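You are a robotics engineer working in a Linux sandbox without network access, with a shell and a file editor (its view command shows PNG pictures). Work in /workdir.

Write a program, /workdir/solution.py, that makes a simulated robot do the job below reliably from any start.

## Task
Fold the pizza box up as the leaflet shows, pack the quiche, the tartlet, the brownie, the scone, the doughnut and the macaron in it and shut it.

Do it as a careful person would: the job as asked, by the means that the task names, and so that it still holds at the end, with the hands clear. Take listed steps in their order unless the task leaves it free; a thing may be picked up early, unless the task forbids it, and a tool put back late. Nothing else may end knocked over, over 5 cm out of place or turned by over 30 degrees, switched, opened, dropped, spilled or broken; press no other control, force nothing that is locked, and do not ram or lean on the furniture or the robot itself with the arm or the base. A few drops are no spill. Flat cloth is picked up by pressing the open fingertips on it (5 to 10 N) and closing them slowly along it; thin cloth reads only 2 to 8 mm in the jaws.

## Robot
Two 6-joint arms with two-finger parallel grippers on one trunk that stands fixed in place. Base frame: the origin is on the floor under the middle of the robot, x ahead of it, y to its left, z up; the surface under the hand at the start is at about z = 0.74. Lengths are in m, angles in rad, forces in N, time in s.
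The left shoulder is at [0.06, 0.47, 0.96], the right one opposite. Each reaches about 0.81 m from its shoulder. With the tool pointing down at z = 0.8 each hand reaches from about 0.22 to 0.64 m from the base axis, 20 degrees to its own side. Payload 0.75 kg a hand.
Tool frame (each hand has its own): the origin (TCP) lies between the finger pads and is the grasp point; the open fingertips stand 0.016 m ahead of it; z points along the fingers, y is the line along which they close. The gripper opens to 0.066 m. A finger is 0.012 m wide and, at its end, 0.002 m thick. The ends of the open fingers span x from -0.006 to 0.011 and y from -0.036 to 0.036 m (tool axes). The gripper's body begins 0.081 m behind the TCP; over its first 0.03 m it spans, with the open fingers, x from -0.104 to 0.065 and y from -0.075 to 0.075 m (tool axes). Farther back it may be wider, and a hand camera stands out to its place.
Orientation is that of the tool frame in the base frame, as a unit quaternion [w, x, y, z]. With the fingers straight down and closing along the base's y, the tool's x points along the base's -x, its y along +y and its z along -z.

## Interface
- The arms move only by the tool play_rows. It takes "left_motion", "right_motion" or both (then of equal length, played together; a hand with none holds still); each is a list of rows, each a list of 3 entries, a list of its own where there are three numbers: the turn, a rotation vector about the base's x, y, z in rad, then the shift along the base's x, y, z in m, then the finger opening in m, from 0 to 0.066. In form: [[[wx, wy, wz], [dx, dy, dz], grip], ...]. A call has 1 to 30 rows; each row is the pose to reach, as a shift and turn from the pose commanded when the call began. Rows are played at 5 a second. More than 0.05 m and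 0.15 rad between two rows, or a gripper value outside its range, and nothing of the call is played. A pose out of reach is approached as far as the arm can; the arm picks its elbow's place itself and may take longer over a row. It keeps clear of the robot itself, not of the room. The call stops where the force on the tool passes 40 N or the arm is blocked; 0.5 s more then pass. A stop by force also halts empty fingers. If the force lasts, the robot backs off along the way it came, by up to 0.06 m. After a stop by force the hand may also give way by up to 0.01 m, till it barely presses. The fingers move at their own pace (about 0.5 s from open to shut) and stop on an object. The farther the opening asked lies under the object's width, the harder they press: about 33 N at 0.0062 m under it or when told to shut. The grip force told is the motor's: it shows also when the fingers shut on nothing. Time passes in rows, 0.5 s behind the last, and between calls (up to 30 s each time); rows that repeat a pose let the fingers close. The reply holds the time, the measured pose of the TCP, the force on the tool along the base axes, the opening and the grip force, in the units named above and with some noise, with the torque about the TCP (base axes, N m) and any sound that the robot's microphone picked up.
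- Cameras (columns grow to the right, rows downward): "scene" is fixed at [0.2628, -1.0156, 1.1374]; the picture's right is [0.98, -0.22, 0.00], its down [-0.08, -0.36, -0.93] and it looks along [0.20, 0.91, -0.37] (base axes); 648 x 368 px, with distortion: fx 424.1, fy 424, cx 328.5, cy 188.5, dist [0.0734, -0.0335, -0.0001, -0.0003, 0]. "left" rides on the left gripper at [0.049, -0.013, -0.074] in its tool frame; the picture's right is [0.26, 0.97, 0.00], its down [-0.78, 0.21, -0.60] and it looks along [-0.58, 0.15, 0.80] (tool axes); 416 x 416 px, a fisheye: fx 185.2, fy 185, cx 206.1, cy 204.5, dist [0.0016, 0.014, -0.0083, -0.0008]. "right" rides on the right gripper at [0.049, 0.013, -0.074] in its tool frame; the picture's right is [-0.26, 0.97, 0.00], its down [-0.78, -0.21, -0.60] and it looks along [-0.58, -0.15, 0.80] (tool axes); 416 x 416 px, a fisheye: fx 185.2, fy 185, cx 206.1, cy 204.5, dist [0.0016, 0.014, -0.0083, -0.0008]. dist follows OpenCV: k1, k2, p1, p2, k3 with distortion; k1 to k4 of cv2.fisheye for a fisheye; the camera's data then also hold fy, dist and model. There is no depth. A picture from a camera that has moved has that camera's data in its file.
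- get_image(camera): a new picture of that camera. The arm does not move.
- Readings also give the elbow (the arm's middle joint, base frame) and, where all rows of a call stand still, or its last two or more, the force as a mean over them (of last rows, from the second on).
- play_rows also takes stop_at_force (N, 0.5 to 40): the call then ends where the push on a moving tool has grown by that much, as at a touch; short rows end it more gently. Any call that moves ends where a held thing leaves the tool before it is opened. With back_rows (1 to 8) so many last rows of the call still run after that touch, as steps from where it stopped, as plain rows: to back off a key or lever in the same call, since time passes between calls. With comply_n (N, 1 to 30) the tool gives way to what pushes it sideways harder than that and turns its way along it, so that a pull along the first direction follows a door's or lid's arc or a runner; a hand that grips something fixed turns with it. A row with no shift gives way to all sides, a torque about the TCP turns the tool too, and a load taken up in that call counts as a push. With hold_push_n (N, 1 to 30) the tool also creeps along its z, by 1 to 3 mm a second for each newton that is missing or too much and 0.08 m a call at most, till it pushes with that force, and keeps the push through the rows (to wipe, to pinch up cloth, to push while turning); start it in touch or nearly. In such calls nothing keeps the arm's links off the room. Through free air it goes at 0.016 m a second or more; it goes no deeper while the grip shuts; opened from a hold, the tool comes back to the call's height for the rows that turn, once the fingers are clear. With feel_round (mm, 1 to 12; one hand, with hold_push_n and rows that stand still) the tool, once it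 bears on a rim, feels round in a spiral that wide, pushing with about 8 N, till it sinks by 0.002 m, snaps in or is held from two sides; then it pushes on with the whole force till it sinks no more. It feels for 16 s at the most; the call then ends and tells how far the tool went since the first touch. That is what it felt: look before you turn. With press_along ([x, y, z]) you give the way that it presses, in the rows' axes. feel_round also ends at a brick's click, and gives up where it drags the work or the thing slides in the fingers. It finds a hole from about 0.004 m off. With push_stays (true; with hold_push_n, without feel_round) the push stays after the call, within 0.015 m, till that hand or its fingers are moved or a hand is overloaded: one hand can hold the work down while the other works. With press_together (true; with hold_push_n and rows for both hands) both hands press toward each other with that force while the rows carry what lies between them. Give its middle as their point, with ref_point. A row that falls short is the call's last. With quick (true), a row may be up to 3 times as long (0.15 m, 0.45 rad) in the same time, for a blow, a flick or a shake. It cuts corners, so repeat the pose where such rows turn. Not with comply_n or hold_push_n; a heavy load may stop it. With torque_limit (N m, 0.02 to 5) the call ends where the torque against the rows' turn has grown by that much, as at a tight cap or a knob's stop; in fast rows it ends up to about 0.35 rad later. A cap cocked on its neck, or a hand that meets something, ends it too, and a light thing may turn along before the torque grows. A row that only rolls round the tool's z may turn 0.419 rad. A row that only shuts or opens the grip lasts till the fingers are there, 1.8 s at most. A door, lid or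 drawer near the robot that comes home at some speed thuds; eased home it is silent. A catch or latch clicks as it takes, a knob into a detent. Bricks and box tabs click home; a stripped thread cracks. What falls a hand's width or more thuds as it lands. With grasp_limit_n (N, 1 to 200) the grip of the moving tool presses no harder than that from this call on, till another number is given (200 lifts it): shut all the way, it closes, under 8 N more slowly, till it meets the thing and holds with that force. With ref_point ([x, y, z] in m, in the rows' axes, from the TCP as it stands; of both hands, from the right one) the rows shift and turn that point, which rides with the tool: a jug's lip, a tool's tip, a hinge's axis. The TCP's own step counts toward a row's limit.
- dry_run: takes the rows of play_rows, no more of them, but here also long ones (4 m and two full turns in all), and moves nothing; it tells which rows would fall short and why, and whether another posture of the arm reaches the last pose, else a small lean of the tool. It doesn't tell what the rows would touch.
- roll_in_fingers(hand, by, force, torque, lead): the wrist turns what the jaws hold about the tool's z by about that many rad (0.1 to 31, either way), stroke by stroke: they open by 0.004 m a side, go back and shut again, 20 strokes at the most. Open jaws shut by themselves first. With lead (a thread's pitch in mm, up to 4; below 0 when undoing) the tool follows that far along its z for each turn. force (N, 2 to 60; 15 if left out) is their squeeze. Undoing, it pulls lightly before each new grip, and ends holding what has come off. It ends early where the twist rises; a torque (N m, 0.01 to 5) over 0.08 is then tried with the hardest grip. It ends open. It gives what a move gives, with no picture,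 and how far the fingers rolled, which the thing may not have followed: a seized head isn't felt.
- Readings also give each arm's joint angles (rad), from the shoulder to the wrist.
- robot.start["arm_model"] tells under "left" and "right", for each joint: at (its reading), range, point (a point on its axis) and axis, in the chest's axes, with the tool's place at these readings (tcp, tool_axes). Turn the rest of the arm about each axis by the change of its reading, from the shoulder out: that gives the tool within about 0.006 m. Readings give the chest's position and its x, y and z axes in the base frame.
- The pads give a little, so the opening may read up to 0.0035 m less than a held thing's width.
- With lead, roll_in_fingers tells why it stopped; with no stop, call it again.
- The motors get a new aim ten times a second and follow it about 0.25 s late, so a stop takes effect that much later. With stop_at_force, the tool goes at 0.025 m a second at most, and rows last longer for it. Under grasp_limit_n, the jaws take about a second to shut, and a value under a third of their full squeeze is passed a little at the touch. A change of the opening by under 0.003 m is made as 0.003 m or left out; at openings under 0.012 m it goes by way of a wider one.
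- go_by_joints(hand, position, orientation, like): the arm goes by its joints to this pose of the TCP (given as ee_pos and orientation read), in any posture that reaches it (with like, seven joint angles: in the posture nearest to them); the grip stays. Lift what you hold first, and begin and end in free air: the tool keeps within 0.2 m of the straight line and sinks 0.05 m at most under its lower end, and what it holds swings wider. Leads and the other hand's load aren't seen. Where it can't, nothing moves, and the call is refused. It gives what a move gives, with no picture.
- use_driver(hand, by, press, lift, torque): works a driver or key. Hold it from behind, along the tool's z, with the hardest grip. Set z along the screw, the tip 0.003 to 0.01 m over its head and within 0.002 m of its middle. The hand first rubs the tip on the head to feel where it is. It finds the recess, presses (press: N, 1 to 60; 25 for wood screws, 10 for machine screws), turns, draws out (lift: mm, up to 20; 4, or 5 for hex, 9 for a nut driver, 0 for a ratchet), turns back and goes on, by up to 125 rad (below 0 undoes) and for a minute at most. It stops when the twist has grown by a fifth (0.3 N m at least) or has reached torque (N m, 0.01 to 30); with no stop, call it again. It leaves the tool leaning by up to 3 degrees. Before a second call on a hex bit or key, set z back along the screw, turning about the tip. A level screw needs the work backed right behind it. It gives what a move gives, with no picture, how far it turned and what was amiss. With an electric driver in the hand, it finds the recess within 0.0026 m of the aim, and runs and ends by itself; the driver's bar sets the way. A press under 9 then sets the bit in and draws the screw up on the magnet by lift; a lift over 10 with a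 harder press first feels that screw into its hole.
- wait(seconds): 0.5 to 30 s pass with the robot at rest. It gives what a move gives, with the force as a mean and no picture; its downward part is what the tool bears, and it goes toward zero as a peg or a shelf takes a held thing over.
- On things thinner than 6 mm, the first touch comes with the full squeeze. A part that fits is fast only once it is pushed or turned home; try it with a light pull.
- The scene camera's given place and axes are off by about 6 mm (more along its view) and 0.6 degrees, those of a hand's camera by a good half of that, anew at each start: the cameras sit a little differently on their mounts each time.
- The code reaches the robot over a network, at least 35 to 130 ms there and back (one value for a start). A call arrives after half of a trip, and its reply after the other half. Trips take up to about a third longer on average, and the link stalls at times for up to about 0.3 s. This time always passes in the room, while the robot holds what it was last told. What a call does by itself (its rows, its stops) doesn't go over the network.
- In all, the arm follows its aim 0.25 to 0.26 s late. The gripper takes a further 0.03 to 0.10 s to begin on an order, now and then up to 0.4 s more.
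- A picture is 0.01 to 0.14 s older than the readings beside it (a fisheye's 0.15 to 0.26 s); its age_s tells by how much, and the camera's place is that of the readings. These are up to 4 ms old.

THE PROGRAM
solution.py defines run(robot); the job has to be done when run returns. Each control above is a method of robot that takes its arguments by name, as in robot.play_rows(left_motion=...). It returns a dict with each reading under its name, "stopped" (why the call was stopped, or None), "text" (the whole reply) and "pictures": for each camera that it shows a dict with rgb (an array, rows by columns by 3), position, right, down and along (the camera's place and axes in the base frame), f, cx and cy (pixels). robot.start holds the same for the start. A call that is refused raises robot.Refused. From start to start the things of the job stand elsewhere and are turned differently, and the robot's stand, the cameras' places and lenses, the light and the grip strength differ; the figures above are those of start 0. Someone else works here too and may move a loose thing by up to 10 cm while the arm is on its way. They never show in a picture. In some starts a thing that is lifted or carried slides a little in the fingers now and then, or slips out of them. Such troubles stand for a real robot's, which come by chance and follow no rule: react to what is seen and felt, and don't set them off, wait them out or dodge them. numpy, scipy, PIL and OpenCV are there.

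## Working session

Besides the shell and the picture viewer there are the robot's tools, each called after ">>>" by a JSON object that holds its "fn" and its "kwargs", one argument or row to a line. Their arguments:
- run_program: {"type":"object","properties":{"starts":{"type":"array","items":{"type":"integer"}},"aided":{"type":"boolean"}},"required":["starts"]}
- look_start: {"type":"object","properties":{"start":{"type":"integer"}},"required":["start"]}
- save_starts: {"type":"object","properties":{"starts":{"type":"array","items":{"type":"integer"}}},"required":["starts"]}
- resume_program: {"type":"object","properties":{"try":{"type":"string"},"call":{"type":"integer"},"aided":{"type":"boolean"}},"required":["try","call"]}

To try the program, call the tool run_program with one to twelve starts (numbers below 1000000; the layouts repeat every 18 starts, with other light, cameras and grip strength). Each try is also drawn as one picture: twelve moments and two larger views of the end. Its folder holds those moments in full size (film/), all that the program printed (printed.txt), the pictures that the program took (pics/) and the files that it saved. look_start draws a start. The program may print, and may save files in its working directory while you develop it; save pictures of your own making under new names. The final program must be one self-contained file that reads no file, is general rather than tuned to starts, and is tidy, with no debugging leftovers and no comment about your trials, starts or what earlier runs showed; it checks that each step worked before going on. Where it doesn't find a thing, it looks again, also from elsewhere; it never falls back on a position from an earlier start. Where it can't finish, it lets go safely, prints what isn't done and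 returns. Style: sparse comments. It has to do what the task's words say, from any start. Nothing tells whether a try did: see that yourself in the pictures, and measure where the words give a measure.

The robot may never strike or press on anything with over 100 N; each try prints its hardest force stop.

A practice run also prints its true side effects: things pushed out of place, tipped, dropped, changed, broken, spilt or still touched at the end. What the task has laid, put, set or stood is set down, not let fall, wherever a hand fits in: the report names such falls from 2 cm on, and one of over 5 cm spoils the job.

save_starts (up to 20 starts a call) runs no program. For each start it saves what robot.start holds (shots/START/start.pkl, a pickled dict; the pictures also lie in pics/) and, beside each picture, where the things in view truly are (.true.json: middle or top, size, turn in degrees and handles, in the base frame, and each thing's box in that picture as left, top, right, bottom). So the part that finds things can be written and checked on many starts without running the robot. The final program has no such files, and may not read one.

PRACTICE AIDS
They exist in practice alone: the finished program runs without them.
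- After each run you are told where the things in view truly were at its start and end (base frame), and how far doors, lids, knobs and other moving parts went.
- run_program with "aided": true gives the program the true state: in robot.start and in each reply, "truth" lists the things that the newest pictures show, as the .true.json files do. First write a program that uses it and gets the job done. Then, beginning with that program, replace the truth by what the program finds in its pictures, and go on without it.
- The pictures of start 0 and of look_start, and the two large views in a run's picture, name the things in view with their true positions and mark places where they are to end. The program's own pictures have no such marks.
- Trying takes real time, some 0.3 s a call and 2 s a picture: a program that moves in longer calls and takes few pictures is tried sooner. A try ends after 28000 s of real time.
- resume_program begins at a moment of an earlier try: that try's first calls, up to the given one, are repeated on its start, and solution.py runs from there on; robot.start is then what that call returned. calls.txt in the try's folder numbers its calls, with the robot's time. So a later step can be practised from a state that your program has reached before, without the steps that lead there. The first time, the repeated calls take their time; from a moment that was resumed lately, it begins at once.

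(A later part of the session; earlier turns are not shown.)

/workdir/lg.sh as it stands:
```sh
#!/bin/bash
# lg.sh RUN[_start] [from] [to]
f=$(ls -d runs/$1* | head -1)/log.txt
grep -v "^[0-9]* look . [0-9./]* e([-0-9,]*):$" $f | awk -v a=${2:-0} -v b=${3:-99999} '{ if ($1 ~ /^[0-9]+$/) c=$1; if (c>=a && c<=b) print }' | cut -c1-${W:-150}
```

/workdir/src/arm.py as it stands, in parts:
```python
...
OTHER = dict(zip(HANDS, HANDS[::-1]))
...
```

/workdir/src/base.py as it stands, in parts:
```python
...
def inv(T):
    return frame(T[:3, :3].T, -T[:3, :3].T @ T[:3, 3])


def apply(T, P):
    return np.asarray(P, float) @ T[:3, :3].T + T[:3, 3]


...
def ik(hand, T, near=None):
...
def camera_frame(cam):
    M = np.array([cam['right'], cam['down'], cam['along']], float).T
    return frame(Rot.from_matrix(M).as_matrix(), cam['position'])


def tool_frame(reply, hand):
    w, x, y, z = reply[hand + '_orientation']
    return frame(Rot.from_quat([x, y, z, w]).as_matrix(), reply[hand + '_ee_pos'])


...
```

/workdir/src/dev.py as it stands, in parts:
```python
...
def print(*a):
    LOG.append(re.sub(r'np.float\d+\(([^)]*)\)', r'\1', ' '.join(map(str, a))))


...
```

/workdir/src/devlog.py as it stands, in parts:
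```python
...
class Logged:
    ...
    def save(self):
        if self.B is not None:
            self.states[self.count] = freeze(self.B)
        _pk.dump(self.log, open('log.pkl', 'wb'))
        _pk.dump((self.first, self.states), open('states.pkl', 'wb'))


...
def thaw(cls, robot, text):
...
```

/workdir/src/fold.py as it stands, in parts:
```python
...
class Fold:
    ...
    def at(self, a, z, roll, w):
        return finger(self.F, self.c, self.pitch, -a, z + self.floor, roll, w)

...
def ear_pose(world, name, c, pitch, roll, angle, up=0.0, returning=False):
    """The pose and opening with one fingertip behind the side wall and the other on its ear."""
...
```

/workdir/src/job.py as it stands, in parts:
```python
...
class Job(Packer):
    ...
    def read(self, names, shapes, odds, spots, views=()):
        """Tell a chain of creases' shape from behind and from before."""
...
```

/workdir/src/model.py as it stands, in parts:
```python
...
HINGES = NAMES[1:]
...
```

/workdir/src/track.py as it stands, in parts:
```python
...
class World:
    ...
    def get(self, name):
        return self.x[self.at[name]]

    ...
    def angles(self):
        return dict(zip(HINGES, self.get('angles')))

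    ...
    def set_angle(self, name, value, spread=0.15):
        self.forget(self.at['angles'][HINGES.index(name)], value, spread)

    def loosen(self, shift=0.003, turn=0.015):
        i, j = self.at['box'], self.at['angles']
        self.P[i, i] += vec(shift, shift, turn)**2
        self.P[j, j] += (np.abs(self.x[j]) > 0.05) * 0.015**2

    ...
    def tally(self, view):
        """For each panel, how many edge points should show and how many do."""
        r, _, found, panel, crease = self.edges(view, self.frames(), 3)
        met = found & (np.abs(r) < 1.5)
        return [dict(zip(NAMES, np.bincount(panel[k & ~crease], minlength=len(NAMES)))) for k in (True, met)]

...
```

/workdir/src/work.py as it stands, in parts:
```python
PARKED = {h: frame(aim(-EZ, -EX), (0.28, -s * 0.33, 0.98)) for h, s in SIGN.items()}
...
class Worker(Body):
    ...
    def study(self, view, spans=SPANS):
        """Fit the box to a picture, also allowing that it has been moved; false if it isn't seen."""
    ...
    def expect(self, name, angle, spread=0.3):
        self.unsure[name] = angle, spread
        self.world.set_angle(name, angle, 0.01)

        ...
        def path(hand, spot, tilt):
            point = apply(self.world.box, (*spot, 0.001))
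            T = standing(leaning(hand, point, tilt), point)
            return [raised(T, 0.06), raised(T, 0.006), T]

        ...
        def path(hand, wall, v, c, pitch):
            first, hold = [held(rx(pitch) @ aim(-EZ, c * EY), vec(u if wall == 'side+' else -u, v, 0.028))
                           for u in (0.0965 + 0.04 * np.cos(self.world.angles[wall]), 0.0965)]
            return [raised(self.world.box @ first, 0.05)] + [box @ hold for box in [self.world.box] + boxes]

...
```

>>> {"fn": "run_program", "kwargs": {
  "starts": [104,100],
  "aided": true
}}

```text
start 104: the program ran to its end; ended at 1277 s after 779 calls; force stops 0; side effects: none; picture: runs/126_start104/film.png
truly, at the start (base frame, m): pizza box middle [0.448, -0.256, 0.741], turned 166.0 degrees; quiche middle [0.541, 0.11, 0.759], turned 98.0 degrees; pizza box inside top [0.448, -0.258, 0.743], turned 166.0 degrees; tartlet middle [0.529, 0.192, 0.759], turned 98.0 degrees; brownie middle [0.459, 0.099, 0.76], turned 98.0 degrees; scone middle [0.448, 0.18, 0.763], turned 98.0 degrees; doughnut middle [0.378, 0.087, 0.761], turned 98.0 degrees; macaron middle [0.367, 0.168, 0.761], turned 98.0 degrees; pizza box right front ear middle [0.36, -0.103, 0.741], turned to -0.0 degrees (shut 90.0, open 0.0); pastry board middle [0.454, 0.139, 0.745], turned 98.0 degrees; pizza box right side middle [0.33, -0.227, 0.741], turned to 0.0 degrees (shut 90.0, open 0.0); pizza box front wall middle [0.478, -0.133, 0.741], turned to -0.0 degrees (shut 90.0, open 0.0); pizza box wall top middle [0.485, -0.106, 0.741], turned to -0.0 degrees (shut 90.0, open 0.0); pizza box inner wall middle [0.492, -0.078, 0.741], turned to 0.0 degrees (shut 90.0, open 0.0); pizza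 box right back ear middle [0.3, -0.35, 0.741], turned to 0.0 degrees (shut 90.0, open 0.0); pizza box left front ear middle [0.596, -0.161, 0.741], turned to -0.0 degrees (shut 90.0, open 0.0)
truly, at the end (base frame, m): pizza box inside top [0.364, -0.072, 0.743], turned 180.0 degrees; pizza box back wall middle [0.364, -0.173, 0.767], turned to 87.6 degrees (shut 90.0, open 0.0); pizza box lid middle [0.364, -0.077, 0.788], turned to 94.4 degrees (shut 90.0, open 0.0); pizza box right lid wing middle [0.271, -0.074, 0.768], turned to 87.9 degrees (shut 90.0, open 0.0); pizza box right side middle [0.267, -0.07, 0.767], turned to 89.6 degrees (shut 90.0, open 0.0); pastry board middle [0.454, 0.139, 0.745], turned 98.0 degrees; pizza box wall top middle [0.365, 0.028, 0.792], turned to 89.6 degrees (shut 90.0, open 0.0); pizza box front wall middle [0.365, 0.032, 0.767], turned to 89.4 degrees (shut 90.0, open 0.0); pizza box left side middle [0.461, -0.071, 0.767], turned to 89.6 degrees (shut 90.0, open 0.0); pizza box inner wall middle [0.365, 0.024, 0.767], turned to 89.6 degrees (shut 90.0, open 0.0)
truly, parts that move: pizza box right front ear turns from 90 (shut) to 0 (open) degrees: -0 at the start, -7.9 to 169.6 on the way, 89.6 at the end; pizza box right side turns from 90 (shut) to 0 (open) degrees: 0 at the start, 0 to 138.4 on the way, 89.6 at the end; pizza box front wall turns from 90 (shut) to 0 (open) degrees: -0 at the start, -0.1 to 91 on the way, 89.4 at the end; pizza box wall top turns from 90 (shut) to 0 (open) degrees: -0 at the start, -0.3 to 97.4 on the way, 89.6 at the end; pizza box inner wall turns from 90 (shut) to 0 (open) degrees: 0 at the start, 0 to 109.9 on the way, 89.6 at the end; pizza box right back ear turns from 90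 (shut) to 0 (open) degrees: 0 at the start, -7.9 to 172 on the way, 89.4 at the end; pizza box left front ear turns from 90 (shut) to 0 (open) degrees: -0 at the start, -7.3 to 172 on the way, 89.6 at the end; pizza box back wall turns from 90 (shut) to 0 (open) degrees: -0 at the start, -3 to 90.5 on the way, 87.6 at the end
779 calls, cpu 109
  lid edges 27 27
  stop left in row 3 (left hand): the held thing left the tool; 
  shapes (160, 88.0, 93.0, 85.0) (137, 84.0, 84.0, 87.0)
LEFT []

start 100: the program ran to its end; ended at 1160 s after 709 calls; force stops 0; side effects: none; picture: runs/126_start100/film.png
truly, at the start (base frame, m): pizza box middle [0.389, -0.093, 0.741], turned 155.0 degrees; quiche middle [0.563, 0.382, 0.759], turned -174.0 degrees; pizza box inside top [0.388, -0.095, 0.743], turned 155.0 degrees; tartlet middle [0.481, 0.373, 0.759], turned -174.0 degrees; brownie middle [0.571, 0.3, 0.76], turned -174.0 degrees; scone middle [0.489, 0.292, 0.763], turned -174.0 degrees; doughnut middle [0.58, 0.219, 0.761], turned -174.0 degrees; macaron middle [0.498, 0.21, 0.761], turned -174.0 degrees; pizza box right side middle [0.278, -0.042, 0.741], turned to 0.0 degrees (shut 90.0, open 0.0); pizza box right front ear middle [0.332, 0.074, 0.741], turned to -0.0 degrees (shut 90.0, open 0.0); pizza box front wall middle [0.442, 0.022, 0.741], turned to -0.0 degrees (shut 90.0, open 0.0); pizza box right back ear middle [0.225, -0.157, 0.741], turned to 0.0 degrees (shut 90.0, open 0.0); pizza box wall top middle [0.454, 0.048, 0.741], turned to -0.0 degrees (shut 90.0, open 0.0); pastry board middle [0.53, 0.296, 0.745], turned -174.0 degrees; pizza box inner wall middle [0.466, 0.073, 0.741], turned to 0.0 degrees (shut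 90.0, open 0.0); pizza box back wall middle [0.335, -0.208, 0.741], turned to -0.0 degrees (shut 90.0, open 0.0)
truly, at the end (base frame, m): pizza box middle [0.375, -0.041, 0.741], turned 180.0 degrees; pizza box inside top [0.375, -0.043, 0.743], turned 180.0 degrees; pizza box right back ear middle [0.306, -0.14, 0.767], turned to 89.4 degrees (shut 90.0, open 0.0); pizza box back wall middle [0.375, -0.144, 0.767], turned to 87.6 degrees (shut 90.0, open 0.0); pastry board middle [0.53, 0.296, 0.745], turned -174.0 degrees; pizza box wall top middle [0.376, 0.057, 0.792], turned to 89.5 degrees (shut 90.0, open 0.0); pizza box lid middle [0.375, -0.048, 0.788], turned to 94.3 degrees (shut 90.0, open 0.0); pizza box right lid wing middle [0.286, -0.045, 0.769], turned to 98.0 degrees (shut 90.0, open 0.0); pizza box front wall middle [0.376, 0.061, 0.767], turned to 89.4 degrees (shut 90.0, open 0.0); pizza box right side middle [0.279, -0.041, 0.767], turned to 89.6 degrees (shut 90.0, open 0.0); pizza box inner wall middle [0.376, 0.053, 0.767], turned to 89.7 degrees (shut 90.0, open 0.0); pizza box left side middle [0.472, -0.042, 0.767], turned to 89.6 degrees (shut 90.0, open 0.0)
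truly, parts that move: pizza box right side turns from 90 (shut) to 0 (open) degrees: 0 at the start, 0 to 137.3 on the way, 89.6 at the end; pizza box right front ear turns from 90 (shut) to 0 (open) degrees: -0 at the start, -5.6 to 172 on the way, 89.6 at the end; pizza box front wall turns from 90 (shut) to 0 (open) degrees: -0 at the start, -0 to 90.9 on the way, 89.4 at the end; pizza box right back ear turns from 90 (shut) to 0 (open) degrees: 0 at the start, -5.6 to 172 on the way, 89.4 at the end; pizza box wall top turns from 90 (shut) to 0 (open) degrees: -0 at the start, -0.2 to 98.4 on the way, 89.5 at the end; pizza box inner wall turns from 90 (shut) to 0 (open) degrees: 0 at the start, 0 to 109.5 on the way, 89.7 at the end; pizza box back wall turns from 90 (shut) to 0 (open) degrees: -0 at the start, -3.3 to 90.5 on the way, 87.6 at the end; pizza box left side turns from 90 (shut) to 0 (open) degrees: 0 at the start, 0 to 138.6 on the way, 89.6 at the end
709 calls, cpu 99
  stop right in row 3 (right hand): the held thing left the tool;
  lid edges 47 47
  shapes (217, 87.0, 91.0, 85.0) (208, 95.0, 84.0, 86.0)
LEFT []
```

```bash
cd /workdir && cat runs/125_start104/pics/042_right.json | head -c 900; echo; cat > t50.py <<'E'
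import sys,glob,os,re
from PIL import Image, ImageDraw
d=f'/workdir/runs/{sys.argv[1]}'
calls=[l.split() for l in open(d+'/calls.txt')]
gi=[(int(c[0]),float(c[1])) for c in calls if c[3]=='get_image']
pics=sorted((p for p in glob.glob(d+'/pics/*.png') if not os.path.basename(p).startswith('000_')),key=lambda p:int(os.path.basename(p).split('_')[0]))
print(len(gi),len(pics))
a,b=int(sys.argv[2]),int(sys.argv[3]); size=int(sys.argv[4]) if len(sys.argv)>4 else 312
sel=[(g,p) for g,p in zip(gi,pics) if a<=g[0]<=b]
cols=max(1,1600//size); rows=(len(sel)+cols-1)//cols
W=Image.new('RGB',(min(cols,len(sel))*size,rows*size))
for k,((n,t),p) in enumerate(sel):
    m=Image.open(p).convert('RGB'); m.thumbnail((size,size)) if size<416 else None
    if size>416: m=m.resize((size,size*m.height//m.width))
    ImageDraw.Draw(m).text((3,3),f'{n} {t:.0f}s {os.path.basename(p)[:-4]}',fill=(255,255,0))
    W.paste(m,(k%cols*size,k//cols*size))
W.save('/workdir/v/a.png'); print(len(sel))
E
python3 t50.py 125_start104 170 300
```

```text
{"position": [0.3712, -0.1966, 0.92], "right": [0.8903, -0.4548, -0.025], "down": [-0.3477, -0.7138, 0.6079], "along": [-0.2944, -0.5325, -0.7936], "f": 185.2, "cx": 206.1, "cy": 204.5, "fy": 185.0, "dist": [0.0016, 0.014, -0.0083, -0.0008], "model": "fisheye", "age_s": 0.254}
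142 142
22
```

View /workdir/v/a.png

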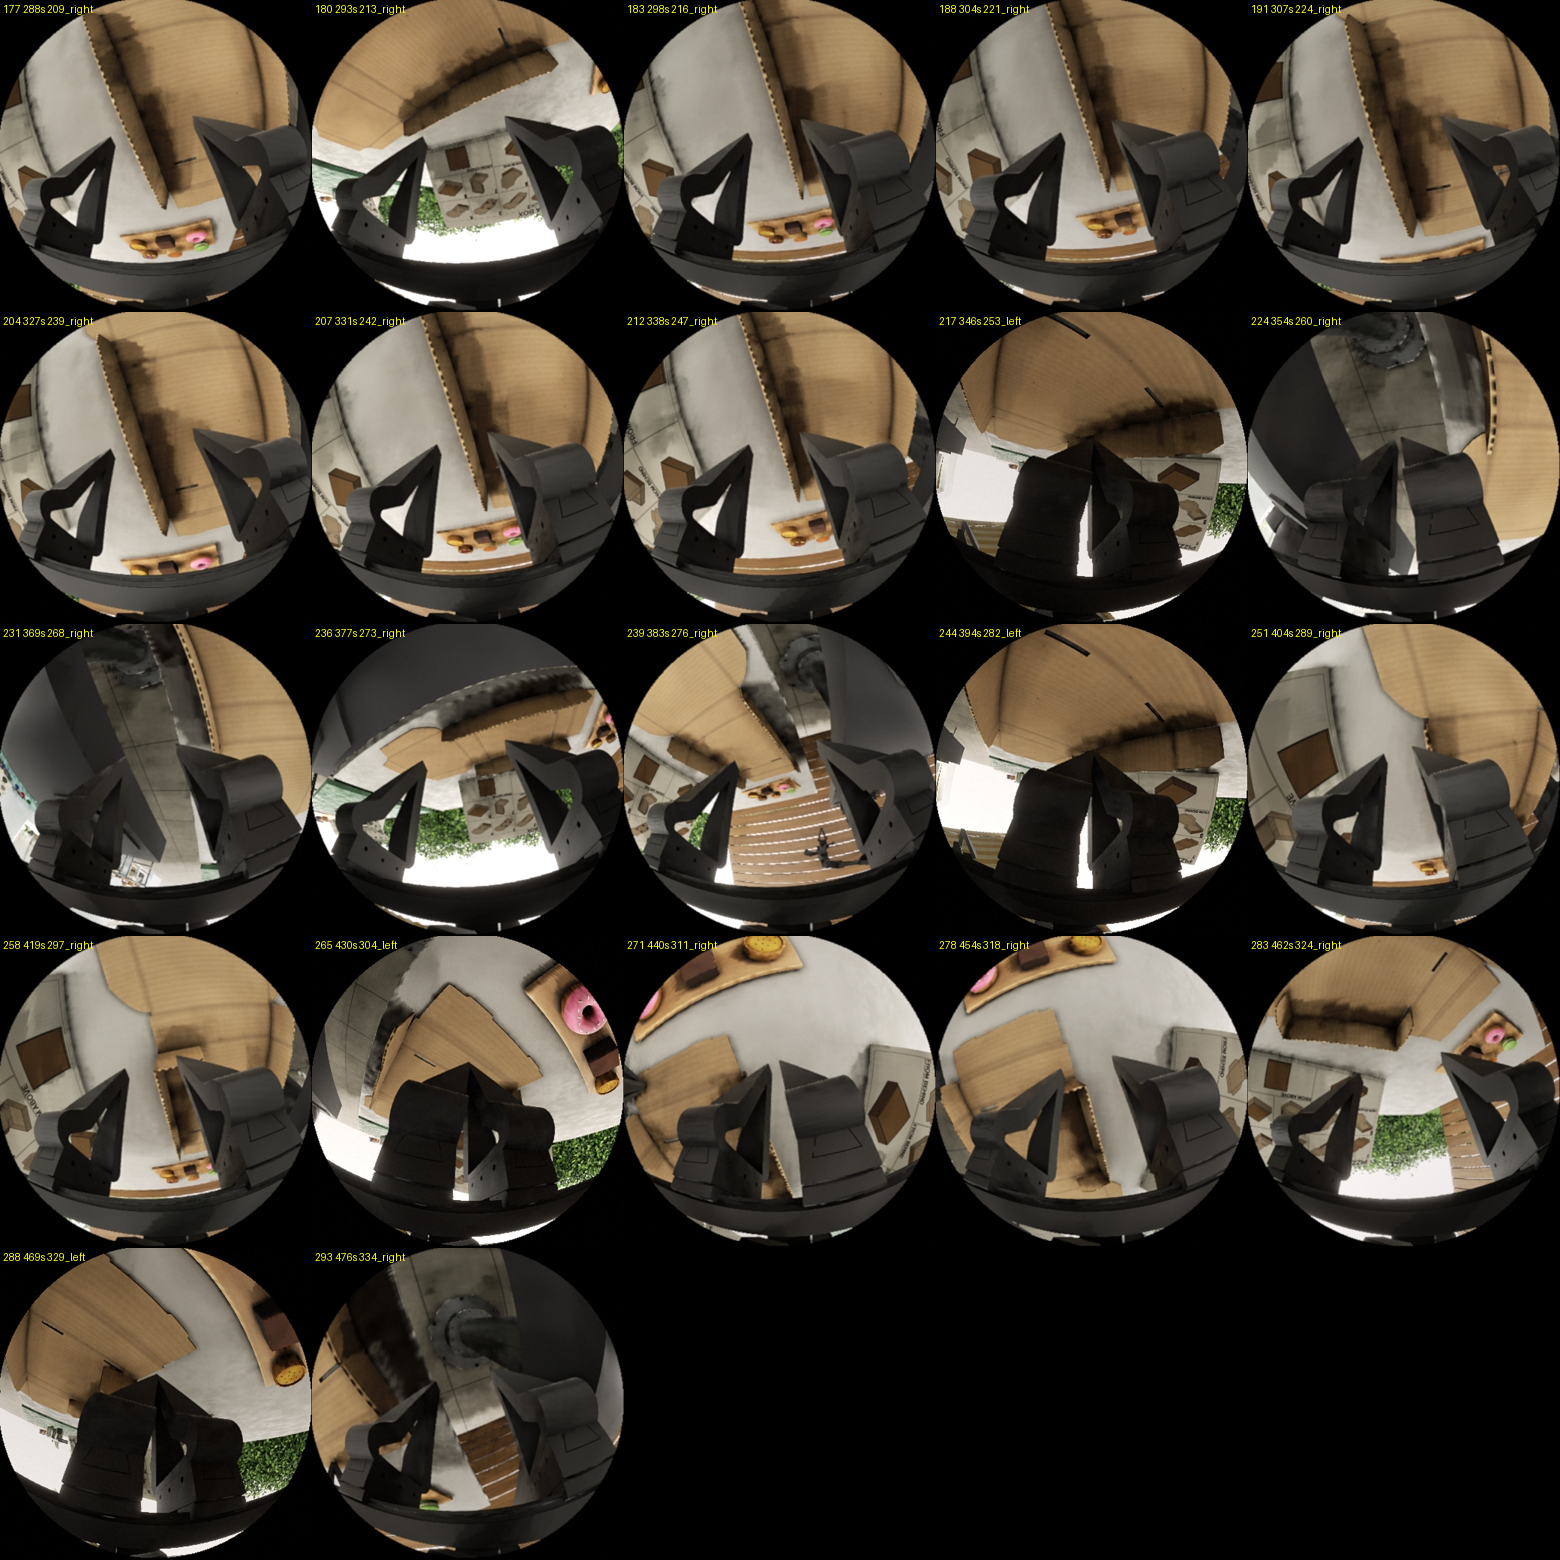

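```bash
cd /workdir && cat > replay.py <<'E'
import sys,glob,os,json,pickle,types,numpy as np
from PIL import Image
def load(extra=()):
    src=''.join(open(f'/workdir/src/{n}.py').read() for n in ['base','model','track','food','arm','work','fold','pack','job','devlog'])
    M=types.ModuleType('M'); exec(compile(src,'all','exec'),M.__dict__)
    M.tell=M.looked=M.spotted=lambda *a,**k:None
    return M
def pictures(run):
    d=f'/workdir/runs/{run}'
    calls=[l.split() for l in open(d+'/calls.txt')]
    gi=[int(c[0]) for c in calls if c[3]=='get_image']
    pics=sorted((p for p in glob.glob(d+'/pics/*.png') if not os.path.basename(p).startswith('000_')),key=lambda p:int(os.path.basename(p).split('_')[0]))
    return dict(zip(gi,pics))
def cam(p):
    c=json.load(open(p[:-4]+'.json')); c['rgb']=np.array(Image.open(p).convert('RGB')); return c
class Fake:
    Refused=RuntimeError
def body(M,run,call):
    import base64
    first,states=pickle.load(open(f'/workdir/runs/{run}/states.pkl','rb'))
    log=pickle.load(open(f'/workdir/runs/{run}/log.pkl','rb'))
    B=M.thaw(M.Job,Fake(),base64.b64encode(pickle.dumps((call,states[call]))))
    start=log[0][2]
    B.given={h:M.inv(M.tool_frame(start,h))@M.camera_frame(start['pictures'][h]) for h in M.HANDS}
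    return B,log
def view(M,B,p,width=0.066):
    c=cam(p); h=os.path.basename(p)[:-4].split('_')[1]
    if h!='scene':
        a=B.arm[h]; a.read=M.camera_frame(c)@M.inv(B.given[h]); q=M.ik(h,a.read); a.way=np.sign(q-a.q)*0.5; a.q=q; a.width=a.grip=width; a.squeeze=0
        o=B.arm[M.OTHER[h]]; o.read=M.PARKED[o.hand]; o.q=M.ik(o.hand,o.read)
    return B.view(c,h)
E
W=150 ./lg.sh 126_start104 160 235 | head -60; python3 t50.py 125_start104 55 176 200
```

```text
161 look r 0.67/155 e(4,-1,0) [s+~29 lead -1]:
161 == folding the side+:
  chose right -1 -0.15 0 cost 0.43 strain 0.33
171 bend 58 r0.41 (w56) a12: s+=56 r(2,2,-0) w52 g8 F(6,5,19)
172 bend 89 r0.83 (w48) a14: s+=85 box(389,-215,741,-2,t0) r(1,4,3) w44 g6 F(7,5,21)
173 bend 92 r0.87 (w47) a17: box(385,-217,741,-2,t0) r(-1,2,-2) w43 g4 F(6,4,20)
  stop right in row 3 (right hand): the held thing left the tool;
177 look r 0.78/122 e(0,-5,1) [s+~41 lead 4]: s+=44 box(372,-218,741,-2,t0)
177 == folding the side+:
  chose right -1 -0.3 0 cost 0.45 strain 0.23
186 bend 74 r0.33 (w52) a21: s+=77 r(-1,-2,-1) w43 g0 F(5,3,18)
187 bend 105 r0.63 (w37) a20: s+=101 r(3,0,3) w34 g0 F(4,2,23)
188 bend 137 r0.71 (w18) a23: s+=127 box(367,-220,741,-2,t0) r(1,-3,-0) w15 g0 F(7,3,20)
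189 bend 145 r0.78 (w15) a24: s+=134 r(-1,-1,-3) w12 g0 F(7,4,17)
190 nipped: r(-1,-1,-1) w12 g0 F(5,4,19)
  doubts {'side-': (80, 80)}
194 look r 0.26/146 0.77/134 e(2,-5,0) [s+~78 lead -1]: s+=78 box(349,-219,741,-1,t0)
194 == folding the side+:
  chose right side- 0 -1 0.0 cost 0.00 strain 0.00
201 put at [ 0.375 -0.21   0.   ]: box(373,-211,741,-1,t0) r(0,1,1) w40 g0 F(-1,-1,-2)
  chose right -1 -0.15 0 cost 0.18 strain 0.08
  doubts {'side-': (81, 81)}
209 bend 110 r0.03 (w52) a48: s+=92 r(2,1,0) w50 g3 F(5,3,21)
210 bend 141 r0.33 (w39) a47: s+=134 r(3,2,-0) w38 g1 F(7,4,20)
211 bend 148 r0.40 (w34) a47: s+=137 fe+=-5 be+=-5 r(4,1,0) w34 g7 F(7,5,18)
212 nipped: box(368,-214,741,-1,t0) r(1,2,0) w34 g3 F(6,4,16)
216 look r 0.22/106 0.86/115 e(2,-5,-0) [s+~81 lead 51]: s+=82 fe+=-1 be+=-1 box(338,-221,741,3,t0)
216 == folding the back ear-:
  chose right side- 0 -1 0.0 cost 0.00 strain 0.00
  doubts {'side-': (80, 85)}
223 put at [ 0.39 -0.21  0.  ]: box(389,-211,741,0,t0) r(0,1,3) w40 g0 F(-0,0,-2)
224 look r 0.90/183 e(-6,-5,-1) [s-~89 !]:
  chose right -1 0.0 0 cost 0.00 strain 0.00
  chose left [0.   0.07] 0.8 cost 1.30 strain 0.80
233 pinned: box(389,-214,741,0,t0) l(-0,0,1) w0 g26 F(0,-0,14)
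142 142
19
```

View /workdir/v/a.png

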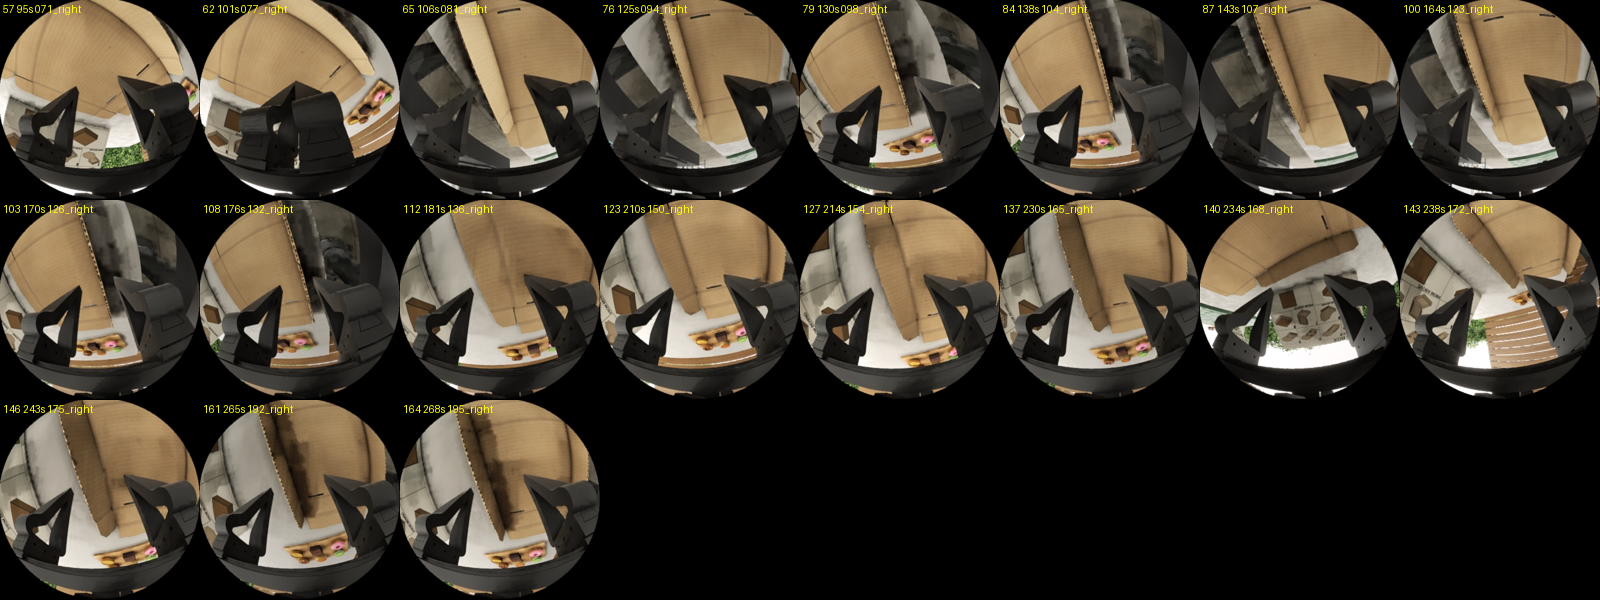

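```bash
cd /workdir && W=120 ./lg.sh 126_start104 90 135 | grep -n "==\|put" ; cat > t51.py <<'E'
from replay import *
M=load()
B,log=body(M,'126_start104',int(sys.argv[1]))
P=pictures('125_start104')
W=B.world
exp={123:0.2,137:0.4,161:0.7,177:1.3,204:1.4}
for n,p in P.items():
    if not 103<=n<=239: continue
    v=view(M,B,p,0.04 if n in(103,108,183,188,207,212,231) else 0 if n in (217,224) else 0.066)
    if n in exp: B.expect('side+',exp[n])
    W.loosen(0.01,0.04)
    ok=B.study(v)
    sh,met=W.tally(v)
    i=W.at['angles'][M.HINGES.index('side-')]
    print(n,ok,np.round(W.get('box')*[1e3,1e3,57.3]),{k:round(np.degrees(a)) for k,a in W.angles.items() if abs(a)>.03},'sd',round(np.degrees(W.P[i,i]**.5),1),[(k,int(met[k]),int(sh[k])) for k in M.NAMES if k[-1]=='-' and sh[k]])
E
python3 t51.py 112
```

```text
2:92 put at [ 0.415 -0.21  -0.204]: box(422,-219,741,-11,t0) r(2,-0,2) w0 g22 F(-1,-1,-1)
11:109 == folding the side-:
13:116 put at [ 0.415 -0.21   0.   ]: box(412,-209,742,0,t0) r(2,0,0) w40 g0 F(0,-0,-2)
20:131 == folding the side+:
103 True [ 444. -216.   -3.] {'side-': 80} sd 0.8 [('side-', 39, 39), ('front ear-', 14, 14), ('back ear-', 1, 1)]
108 True [ 407. -211.   -0.] {'side-': 80} sd 0.8 [('side-', 39, 39), ('front ear-', 15, 15), ('back ear-', 3, 3)]
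112 True [ 407. -210.    0.] {'side-': 80} sd 1.4 [('front ear-', 0, 9)]
123 True [ 401. -211.   -0.] {'side+': 22, 'side-': 79} sd 1.6 [('side-', 9, 11)]
127 True [ 405. -206.   -1.] {'side+': 24, 'side-': 78} sd 1.9 [('front ear-', 0, 4)]
137 True [ 380. -217.   -1.] {'side+': 42, 'side-': 78} sd 1.9 [('side-', 6, 16), ('front ear-', 0, 11)]
140 True [ 382. -216.   -0.] {'side+': 38, 'side-': 78} sd 2.2 []
  doubts {'side-': (80, 80)}
143 True [ 382. -212.   -1.] {'side+': 41, 'side-': 80} sd 1.7 [('side-', 3, 15), ('front ear-', 7, 18)]
146 True [ 385. -214.   -1.] {'side+': 44, 'side-': 80} sd 2.1 [('front ear-', 0, 9)]
161 True [ 349. -221.    0.] {'side+': 62, 'side-': 84} sd 2.1 [('side-', 8, 10), ('front ear-', 0, 10)]
164 False [ 349. -221.    0.] {'side+': 62, 'side-': 84} sd 2.4 [('side-', 0, 11), ('front ear-', 0, 13)]
177 True [ 322. -234.    4.] {'side+': 74, 'side-': 82} sd 2.1 [('side-', 10, 12), ('front ear-', 0, 11)]
180 True [ 333. -232.    4.] {'side+': 79, 'side-': 81} sd 2.3 []
183 True [ 332. -246.    4.] {'side+': 78, 'side-': 81} sd 2.3 [('side-', 6, 6), ('front ear-', 8, 18)]
  doubts {'side-': (78, 78)}
188 True [ 371. -219.    1.] {'side+': 79, 'side-': 78} sd 2.3 [('side-', 13, 14), ('front ear-', 4, 17)]
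191 True [ 375. -216.    1.] {'side+': 80, 'side-': 76} sd 2.4 [('side-', 0, 5), ('front ear-', 0, 4)]
  doubts {'side-': (78, 78)}
204 True [ 336. -223.    3.] {'side+': 82, 'side-': 78} sd 1.5 [('side-', 10, 21), ('front ear-', 0, 13)]
207 True [ 338. -235.    2.] {'side+': 82, 'side-': 78} sd 1.8 [('side-', 8, 8), ('front ear-', 7, 18)]
  doubts {'side-': (77, 77)}
212 True [ 383. -207.   -0.] {'side+': 81, 'side-': 77} sd 2.0 [('side-', 15, 16), ('front ear-', 2, 16)]
217 True [ 383. -206.   -1.] {'side+': 81, 'side-': 80} sd 0.9 [('side-', 25, 25), ('back ear-', 11, 12), ('wing-', 8, 9)]
224 True [ 383. -207.   -0.] {'side+': 81, 'side-': 80} sd 1.4 [('side-', 3, 3), ('back ear-', 12, 12), ('wing-', 6, 6)]
231 True [ 394. -210.    3.] {'side+': 81, 'side-': 80} sd 1.6 [('side-', 16, 16), ('back ear-', 6, 7), ('wing-', 0, 1)]
236 True [ 395. -205.    3.] {'side+': 80, 'side-': 80} sd 2.0 [('side-', 21, 39), ('front ear-', 9, 12), ('back ear-', 1, 11), ('wing-', 44, 44)]
239 True [ 400. -207.    3.] {'side+': 82, 'side-': 80} sd 1.1 [('side-', 40, 40), ('front ear-', 24, 24), ('back ear-', 9, 11), ('wing-', 17, 17)]
```

```bash
cd /workdir && cat >> t51.py <<'E'
    if n in (183,207,224,231):
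        a=B.arm['right']; T=M.inv(W.box)@a.pose
        print('   tip in box',np.round(M.apply(T,M.TIP-0.016*M.EZ)*1e3),np.round(T[:3,2],2))
for s in (1.4,0.8,0.4,0):
    W.set_angle('side-',s)
    print(s,np.round(M.apply(M.inv(W.box)@M.ear_pose(W,'back ear-',-1,0,0,-0.3,0.045)[0],M.TIP-0.016*M.EZ)*1e3))
E
python3 t51.py 112 | grep -A1 -B1 "tip in" | cut -c1-100; python3 t51.py 112 | tail -4;  grep -h doubts runs/12[146]_*/log.txt | sort | uniq -c | sort -rn | awk '{$1="";print}' | python3 -c "
import sys,ast
for l in sys.stdin:
    d=ast.literal_eval(l.split('doubts')[1].strip())
    if any(abs(a-b)>6 for a,b in d.values()): print(d)
"; grep -h doubts runs/12[146]_*/log.txt | wc -l
```

```text
183 True [ 332. -246.    4.] {'side+': 78, 'side-': 81} sd 2.3 [('side-', 6, 6), ('front ear-', 8, 1
   tip in box [108.  15.  95.] [-0.01 -0.   -1.  ]
  doubts {'side-': (78, 78)}
--
207 True [ 338. -235.    2.] {'side+': 82, 'side-': 78} sd 1.8 [('side-', 8, 8), ('front ear-', 7, 1
   tip in box [98. 15. 94.] [-0.01  0.01 -1.  ]
  doubts {'side-': (77, 77)}
--
224 True [ 383. -207.   -0.] {'side+': 81, 'side-': 80} sd 1.4 [('side-', 3, 3), ('back ear-', 12, 1
   tip in box [-161. -154.   38.] [-0.3  -0.   -0.95]
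231 True [ 394. -210.    3.] {'side+': 81, 'side-': 80} sd 1.6 [('side-', 16, 16), ('back ear-', 6, 
   tip in box [-144. -110.  106.] [-0.3   0.03 -0.95]
236 True [ 395. -205.    3.] {'side+': 80, 'side-': 80} sd 2.0 [('side-', 21, 39), ('front ear-', 9,
1.4 [-126. -151.   83.]
0.8 [-148. -151.   60.]
0.4 [-158. -151.   41.]
0 [-161. -151.   23.]
{'side-': (91, 60)}
{'side-': (87, 67)}
{'side-': (82, 98)}
{'side-': (60, 78)}
56
```

```bash
cd /workdir && python3 - <<'E'
L=[l.split() for l in open('runs/125_start100/calls.txt')]
w=[int(l[0]) for l in L if l[3]=='wait']; print(w)
print(' '.join(f"{l[0]}{l[3][0]}{float(l[1])-float(p[1]):.1f}" for p,l in zip(L,L[1:]) if 690<int(l[0])<800))
E
python3 t50.py 125_start100 700 830 312
```

```text
[63, 85, 162, 186, 208, 230, 372, 763, 838, 884, 928]
691g3.3 692p1.4 693g0.1 694p0.8 695p1.8 696p0.8 697p2.4 698p5.4 699g0.1 700p1.1 701p2.0 702p2.6 703g0.1 704g2.3 705p0.8 706g0.1 707p1.0 708p1.8 709p0.8 710p0.8 711p2.9 712p4.2 713g0.1 714p1.1 715p2.0 716p2.6 717g0.1 718g2.2 719p0.8 720g0.1 721p0.8 722p1.8 723p0.8 724p0.8 725p2.9 726p4.1 727g0.0 728p1.2 729p2.0 730p2.6 731g0.1 732g2.3 733p0.8 734g0.1 735p1.0 736p1.4 737p1.0 738p1.0 739g2.6 740p1.2 741p1.2 742p1.0 743p2.2 744p2.2 745p2.3 746p2.2 747p2.3 748p2.1 749p2.5 750p1.4 751p2.2 752g2.6 753p0.7 754g0.1 755p6.4 756p1.6 757p1.2 758p2.8 759g2.5 760p0.8 761g3.0 762p0.8 763w15.6 764g0.1 765g3.9 766p0.8 767g0.1 768g2.3 769p1.3 770g0.1 771g6.9 772p0.8 773g1.6 774p1.0 775g0.1 776g3.1 777p0.8 778g0.1 779g4.3 780p0.8 781g0.1 782g2.8 783p0.9 784g2.6 785p1.2 786g0.1 787g2.9 788p0.8 789g0.1 790g0.1 791g0.1 792g3.3 793g3.7 794p1.2 795g0.1 796g2.5 797p0.8 798g0.1 799g6.2
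161 161
25
```

View /workdir/v/a.png

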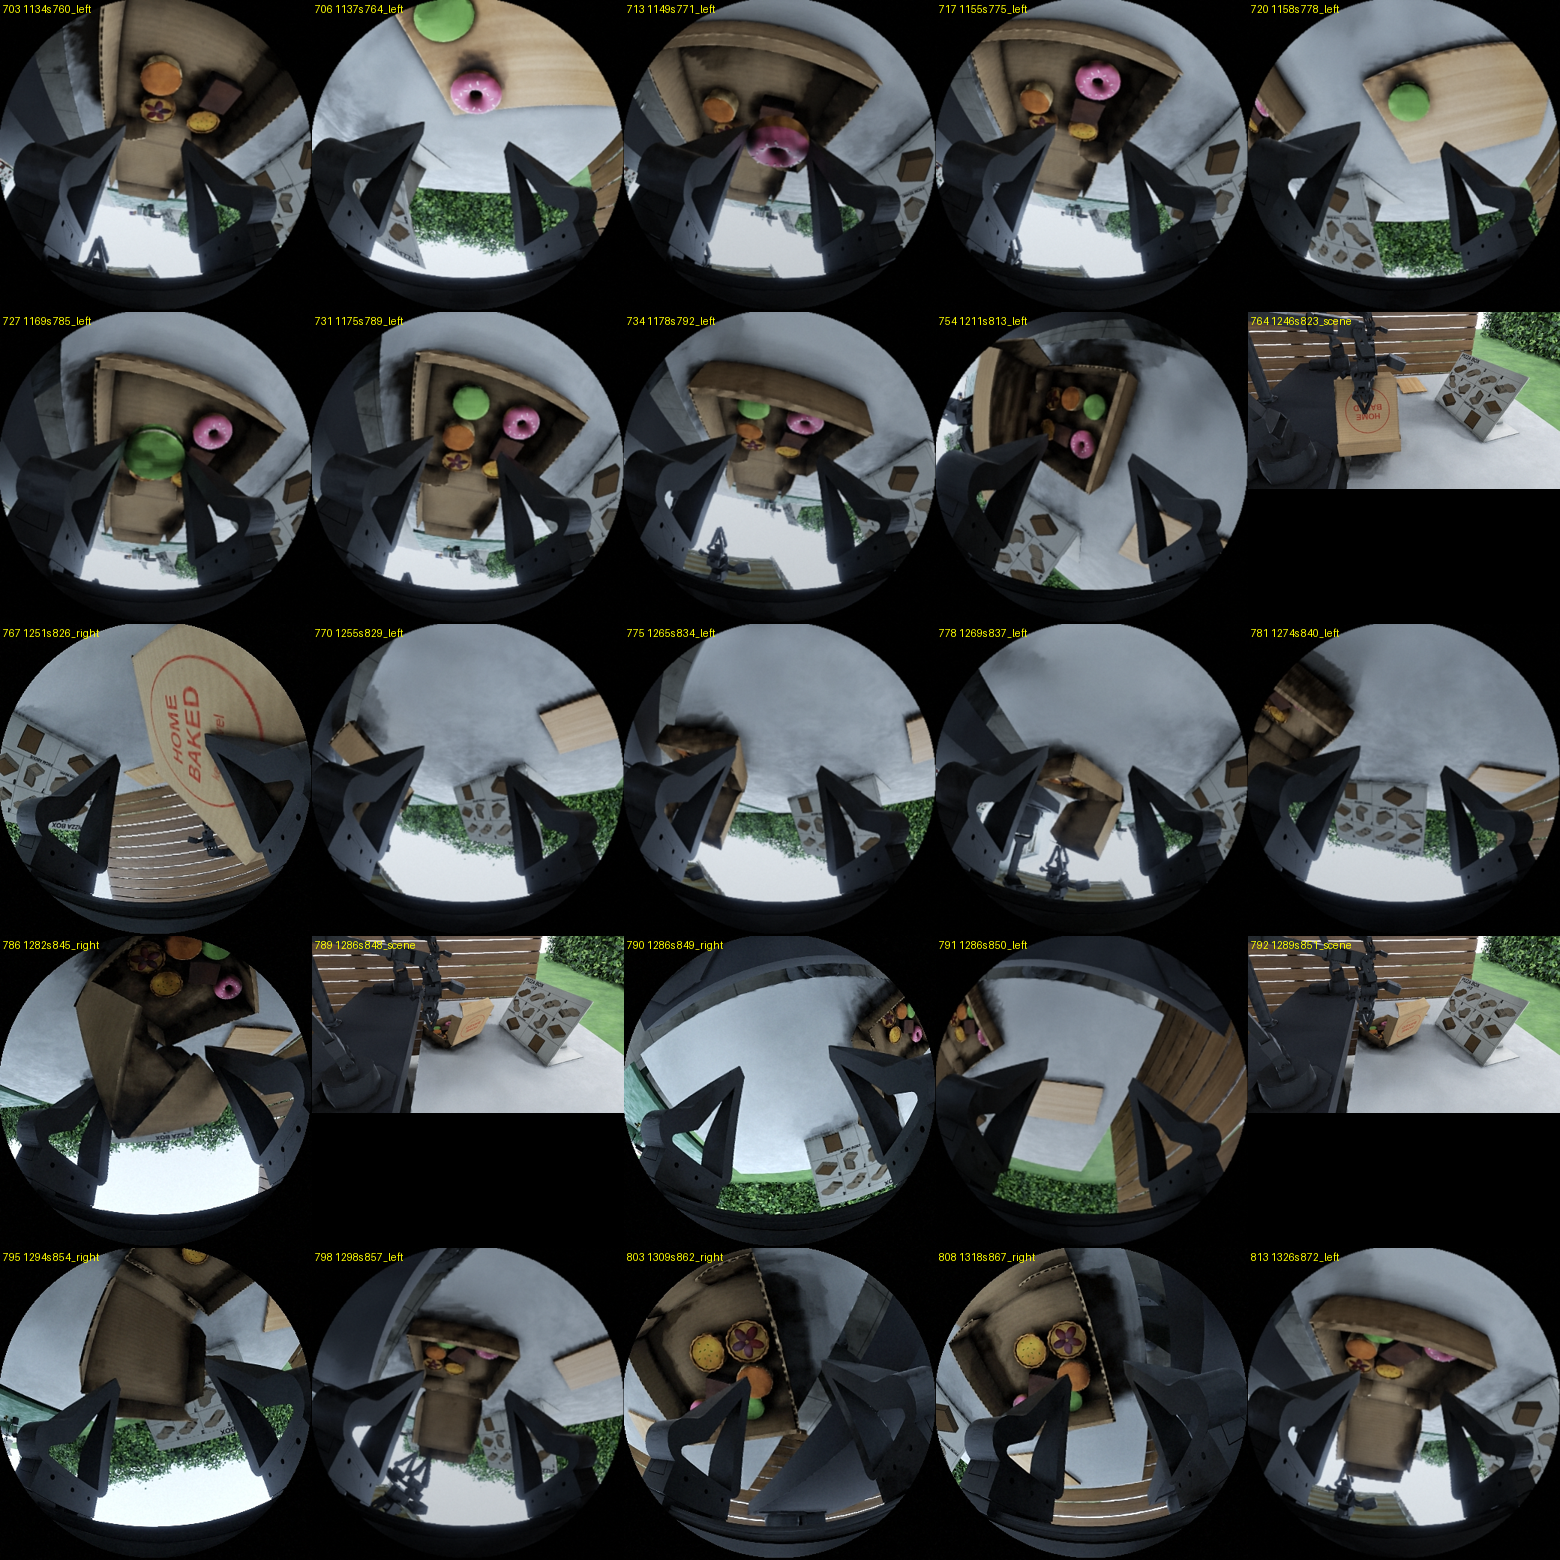

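```bash
cd /workdir && W=130 ./lg.sh 126_start100 665 709 | cut -c1-150; ls runs/125_start100/film; python3 - <<'E'
from replay import *
P=pictures('125_start100'); Q=pictures('126_start100')
ims=[Image.open(P[754]).resize((624,624))]
k=[n for n in Q if 675<n<700]; print(k)
ims+=[Image.open(Q[k[0]]).resize((624,624))]
W=Image.new('RGB',(1296,624+736))
W.paste(ims[0],(0,0)); W.paste(ims[1],(624,0)); W.paste(Image.open(P[764]).resize((1296,736)),(0,624)); W.save('v/a.png')
E
```

```text
666 lid 17 11: lid=2 r(1,-2,0) w0 g13 F(2,-1,-1)
667 lid 57 11: lid=10 r(1,-1,1) w0 g14 F(-1,-2,-2)
668 lid 63 11: back=65 lid=9 r(1,-1,-1) w0 g13 F(-2,-3,1)
669 lid 72 11: back=72 lid=2 r(2,-2,-1) w0 g13 F(-2,-3,1)
670 lid 89 11: back=90 r(1,-1,-1) w0 g13 F(-2,-2,2)
671 lid 90 20: be+=90 lid=17 r(1,-1,1) w66 g0 F(2,-2,-1)
672 lid 90 53: lid=50 r(0,-2,0) w66 g1 F(-3,-6,1)
674 lid 90 65: lid=59 box(373,-45,741,1,t0) r(-0,4,4) w66 g1 F(-1,-1,4)
  chose left -1 -0.15 cost 0.54 strain 0.39
677 look l 0.92/277 e(-7,1,-0) [lid~65 !]:
  lid edges 47 47
679 on lid: lid=71 l(1,0,0) w52 g0 F(-3,3,1) r(-1,4,1) w66 g0 F(-0,-2,1)
680 step (w46): flap=66 l(-2,-0,-2) w46 g1 F(2,-1,-0)
681 step (w41): flap=86 l(-2,-1,-2) w40 g1 F(3,-1,0)
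682 step (w35): flap=106 l(-2,-2,1) w33 g1 F(2,2,-0)
683 look l 0.92/220 e(-6,-2,0) [inner~100 !]:
684 step (w34): lid=78 flap=112 l(-1,-1,-0) w33 g2 F(-0,3,2)
685 step (w34): lid=81 l(-1,-1,0) w33 g1 F(-1,4,2)
686 step (w30): back=87 lid=84 flap=104 l(3,1,3) w29 g3 F(-2,6,2)
687 step (w60): lid=85 flap=91 box(375,-42,741,0,t0) l(-2,-1,-3) w60 g1 F(-2,3,1)
688 look l 0.86/189 e(-6,2,-0) [top~77 !] [inner~111 !] [flap~95 lead 10]:
689 step (w60): flap=88 l(-2,2,-5) w60 g0 F(1,-0,2)
690 step (w60): flap=85 l(-2,2,1) w60 g0 F(-3,5,16)
  shapes (217, 87.0, 91.0, 85.0) (208, 95.0, 84.0, 86.0)
705 look l 0.90/394 e(-4,-3,-0) [be-~84 !] [top~78 !] [inner~111 !]: lid=94
LEFT []
00_0s.png
01_52s.png
02_106s.png
03_176s.png
04_281s.png
05_435s.png
06_705s.png
07_875s.png
08_1080s.png
09_1286s.png
10_1470s.png
11_1573s.png
[677, 683, 688, 699]
```

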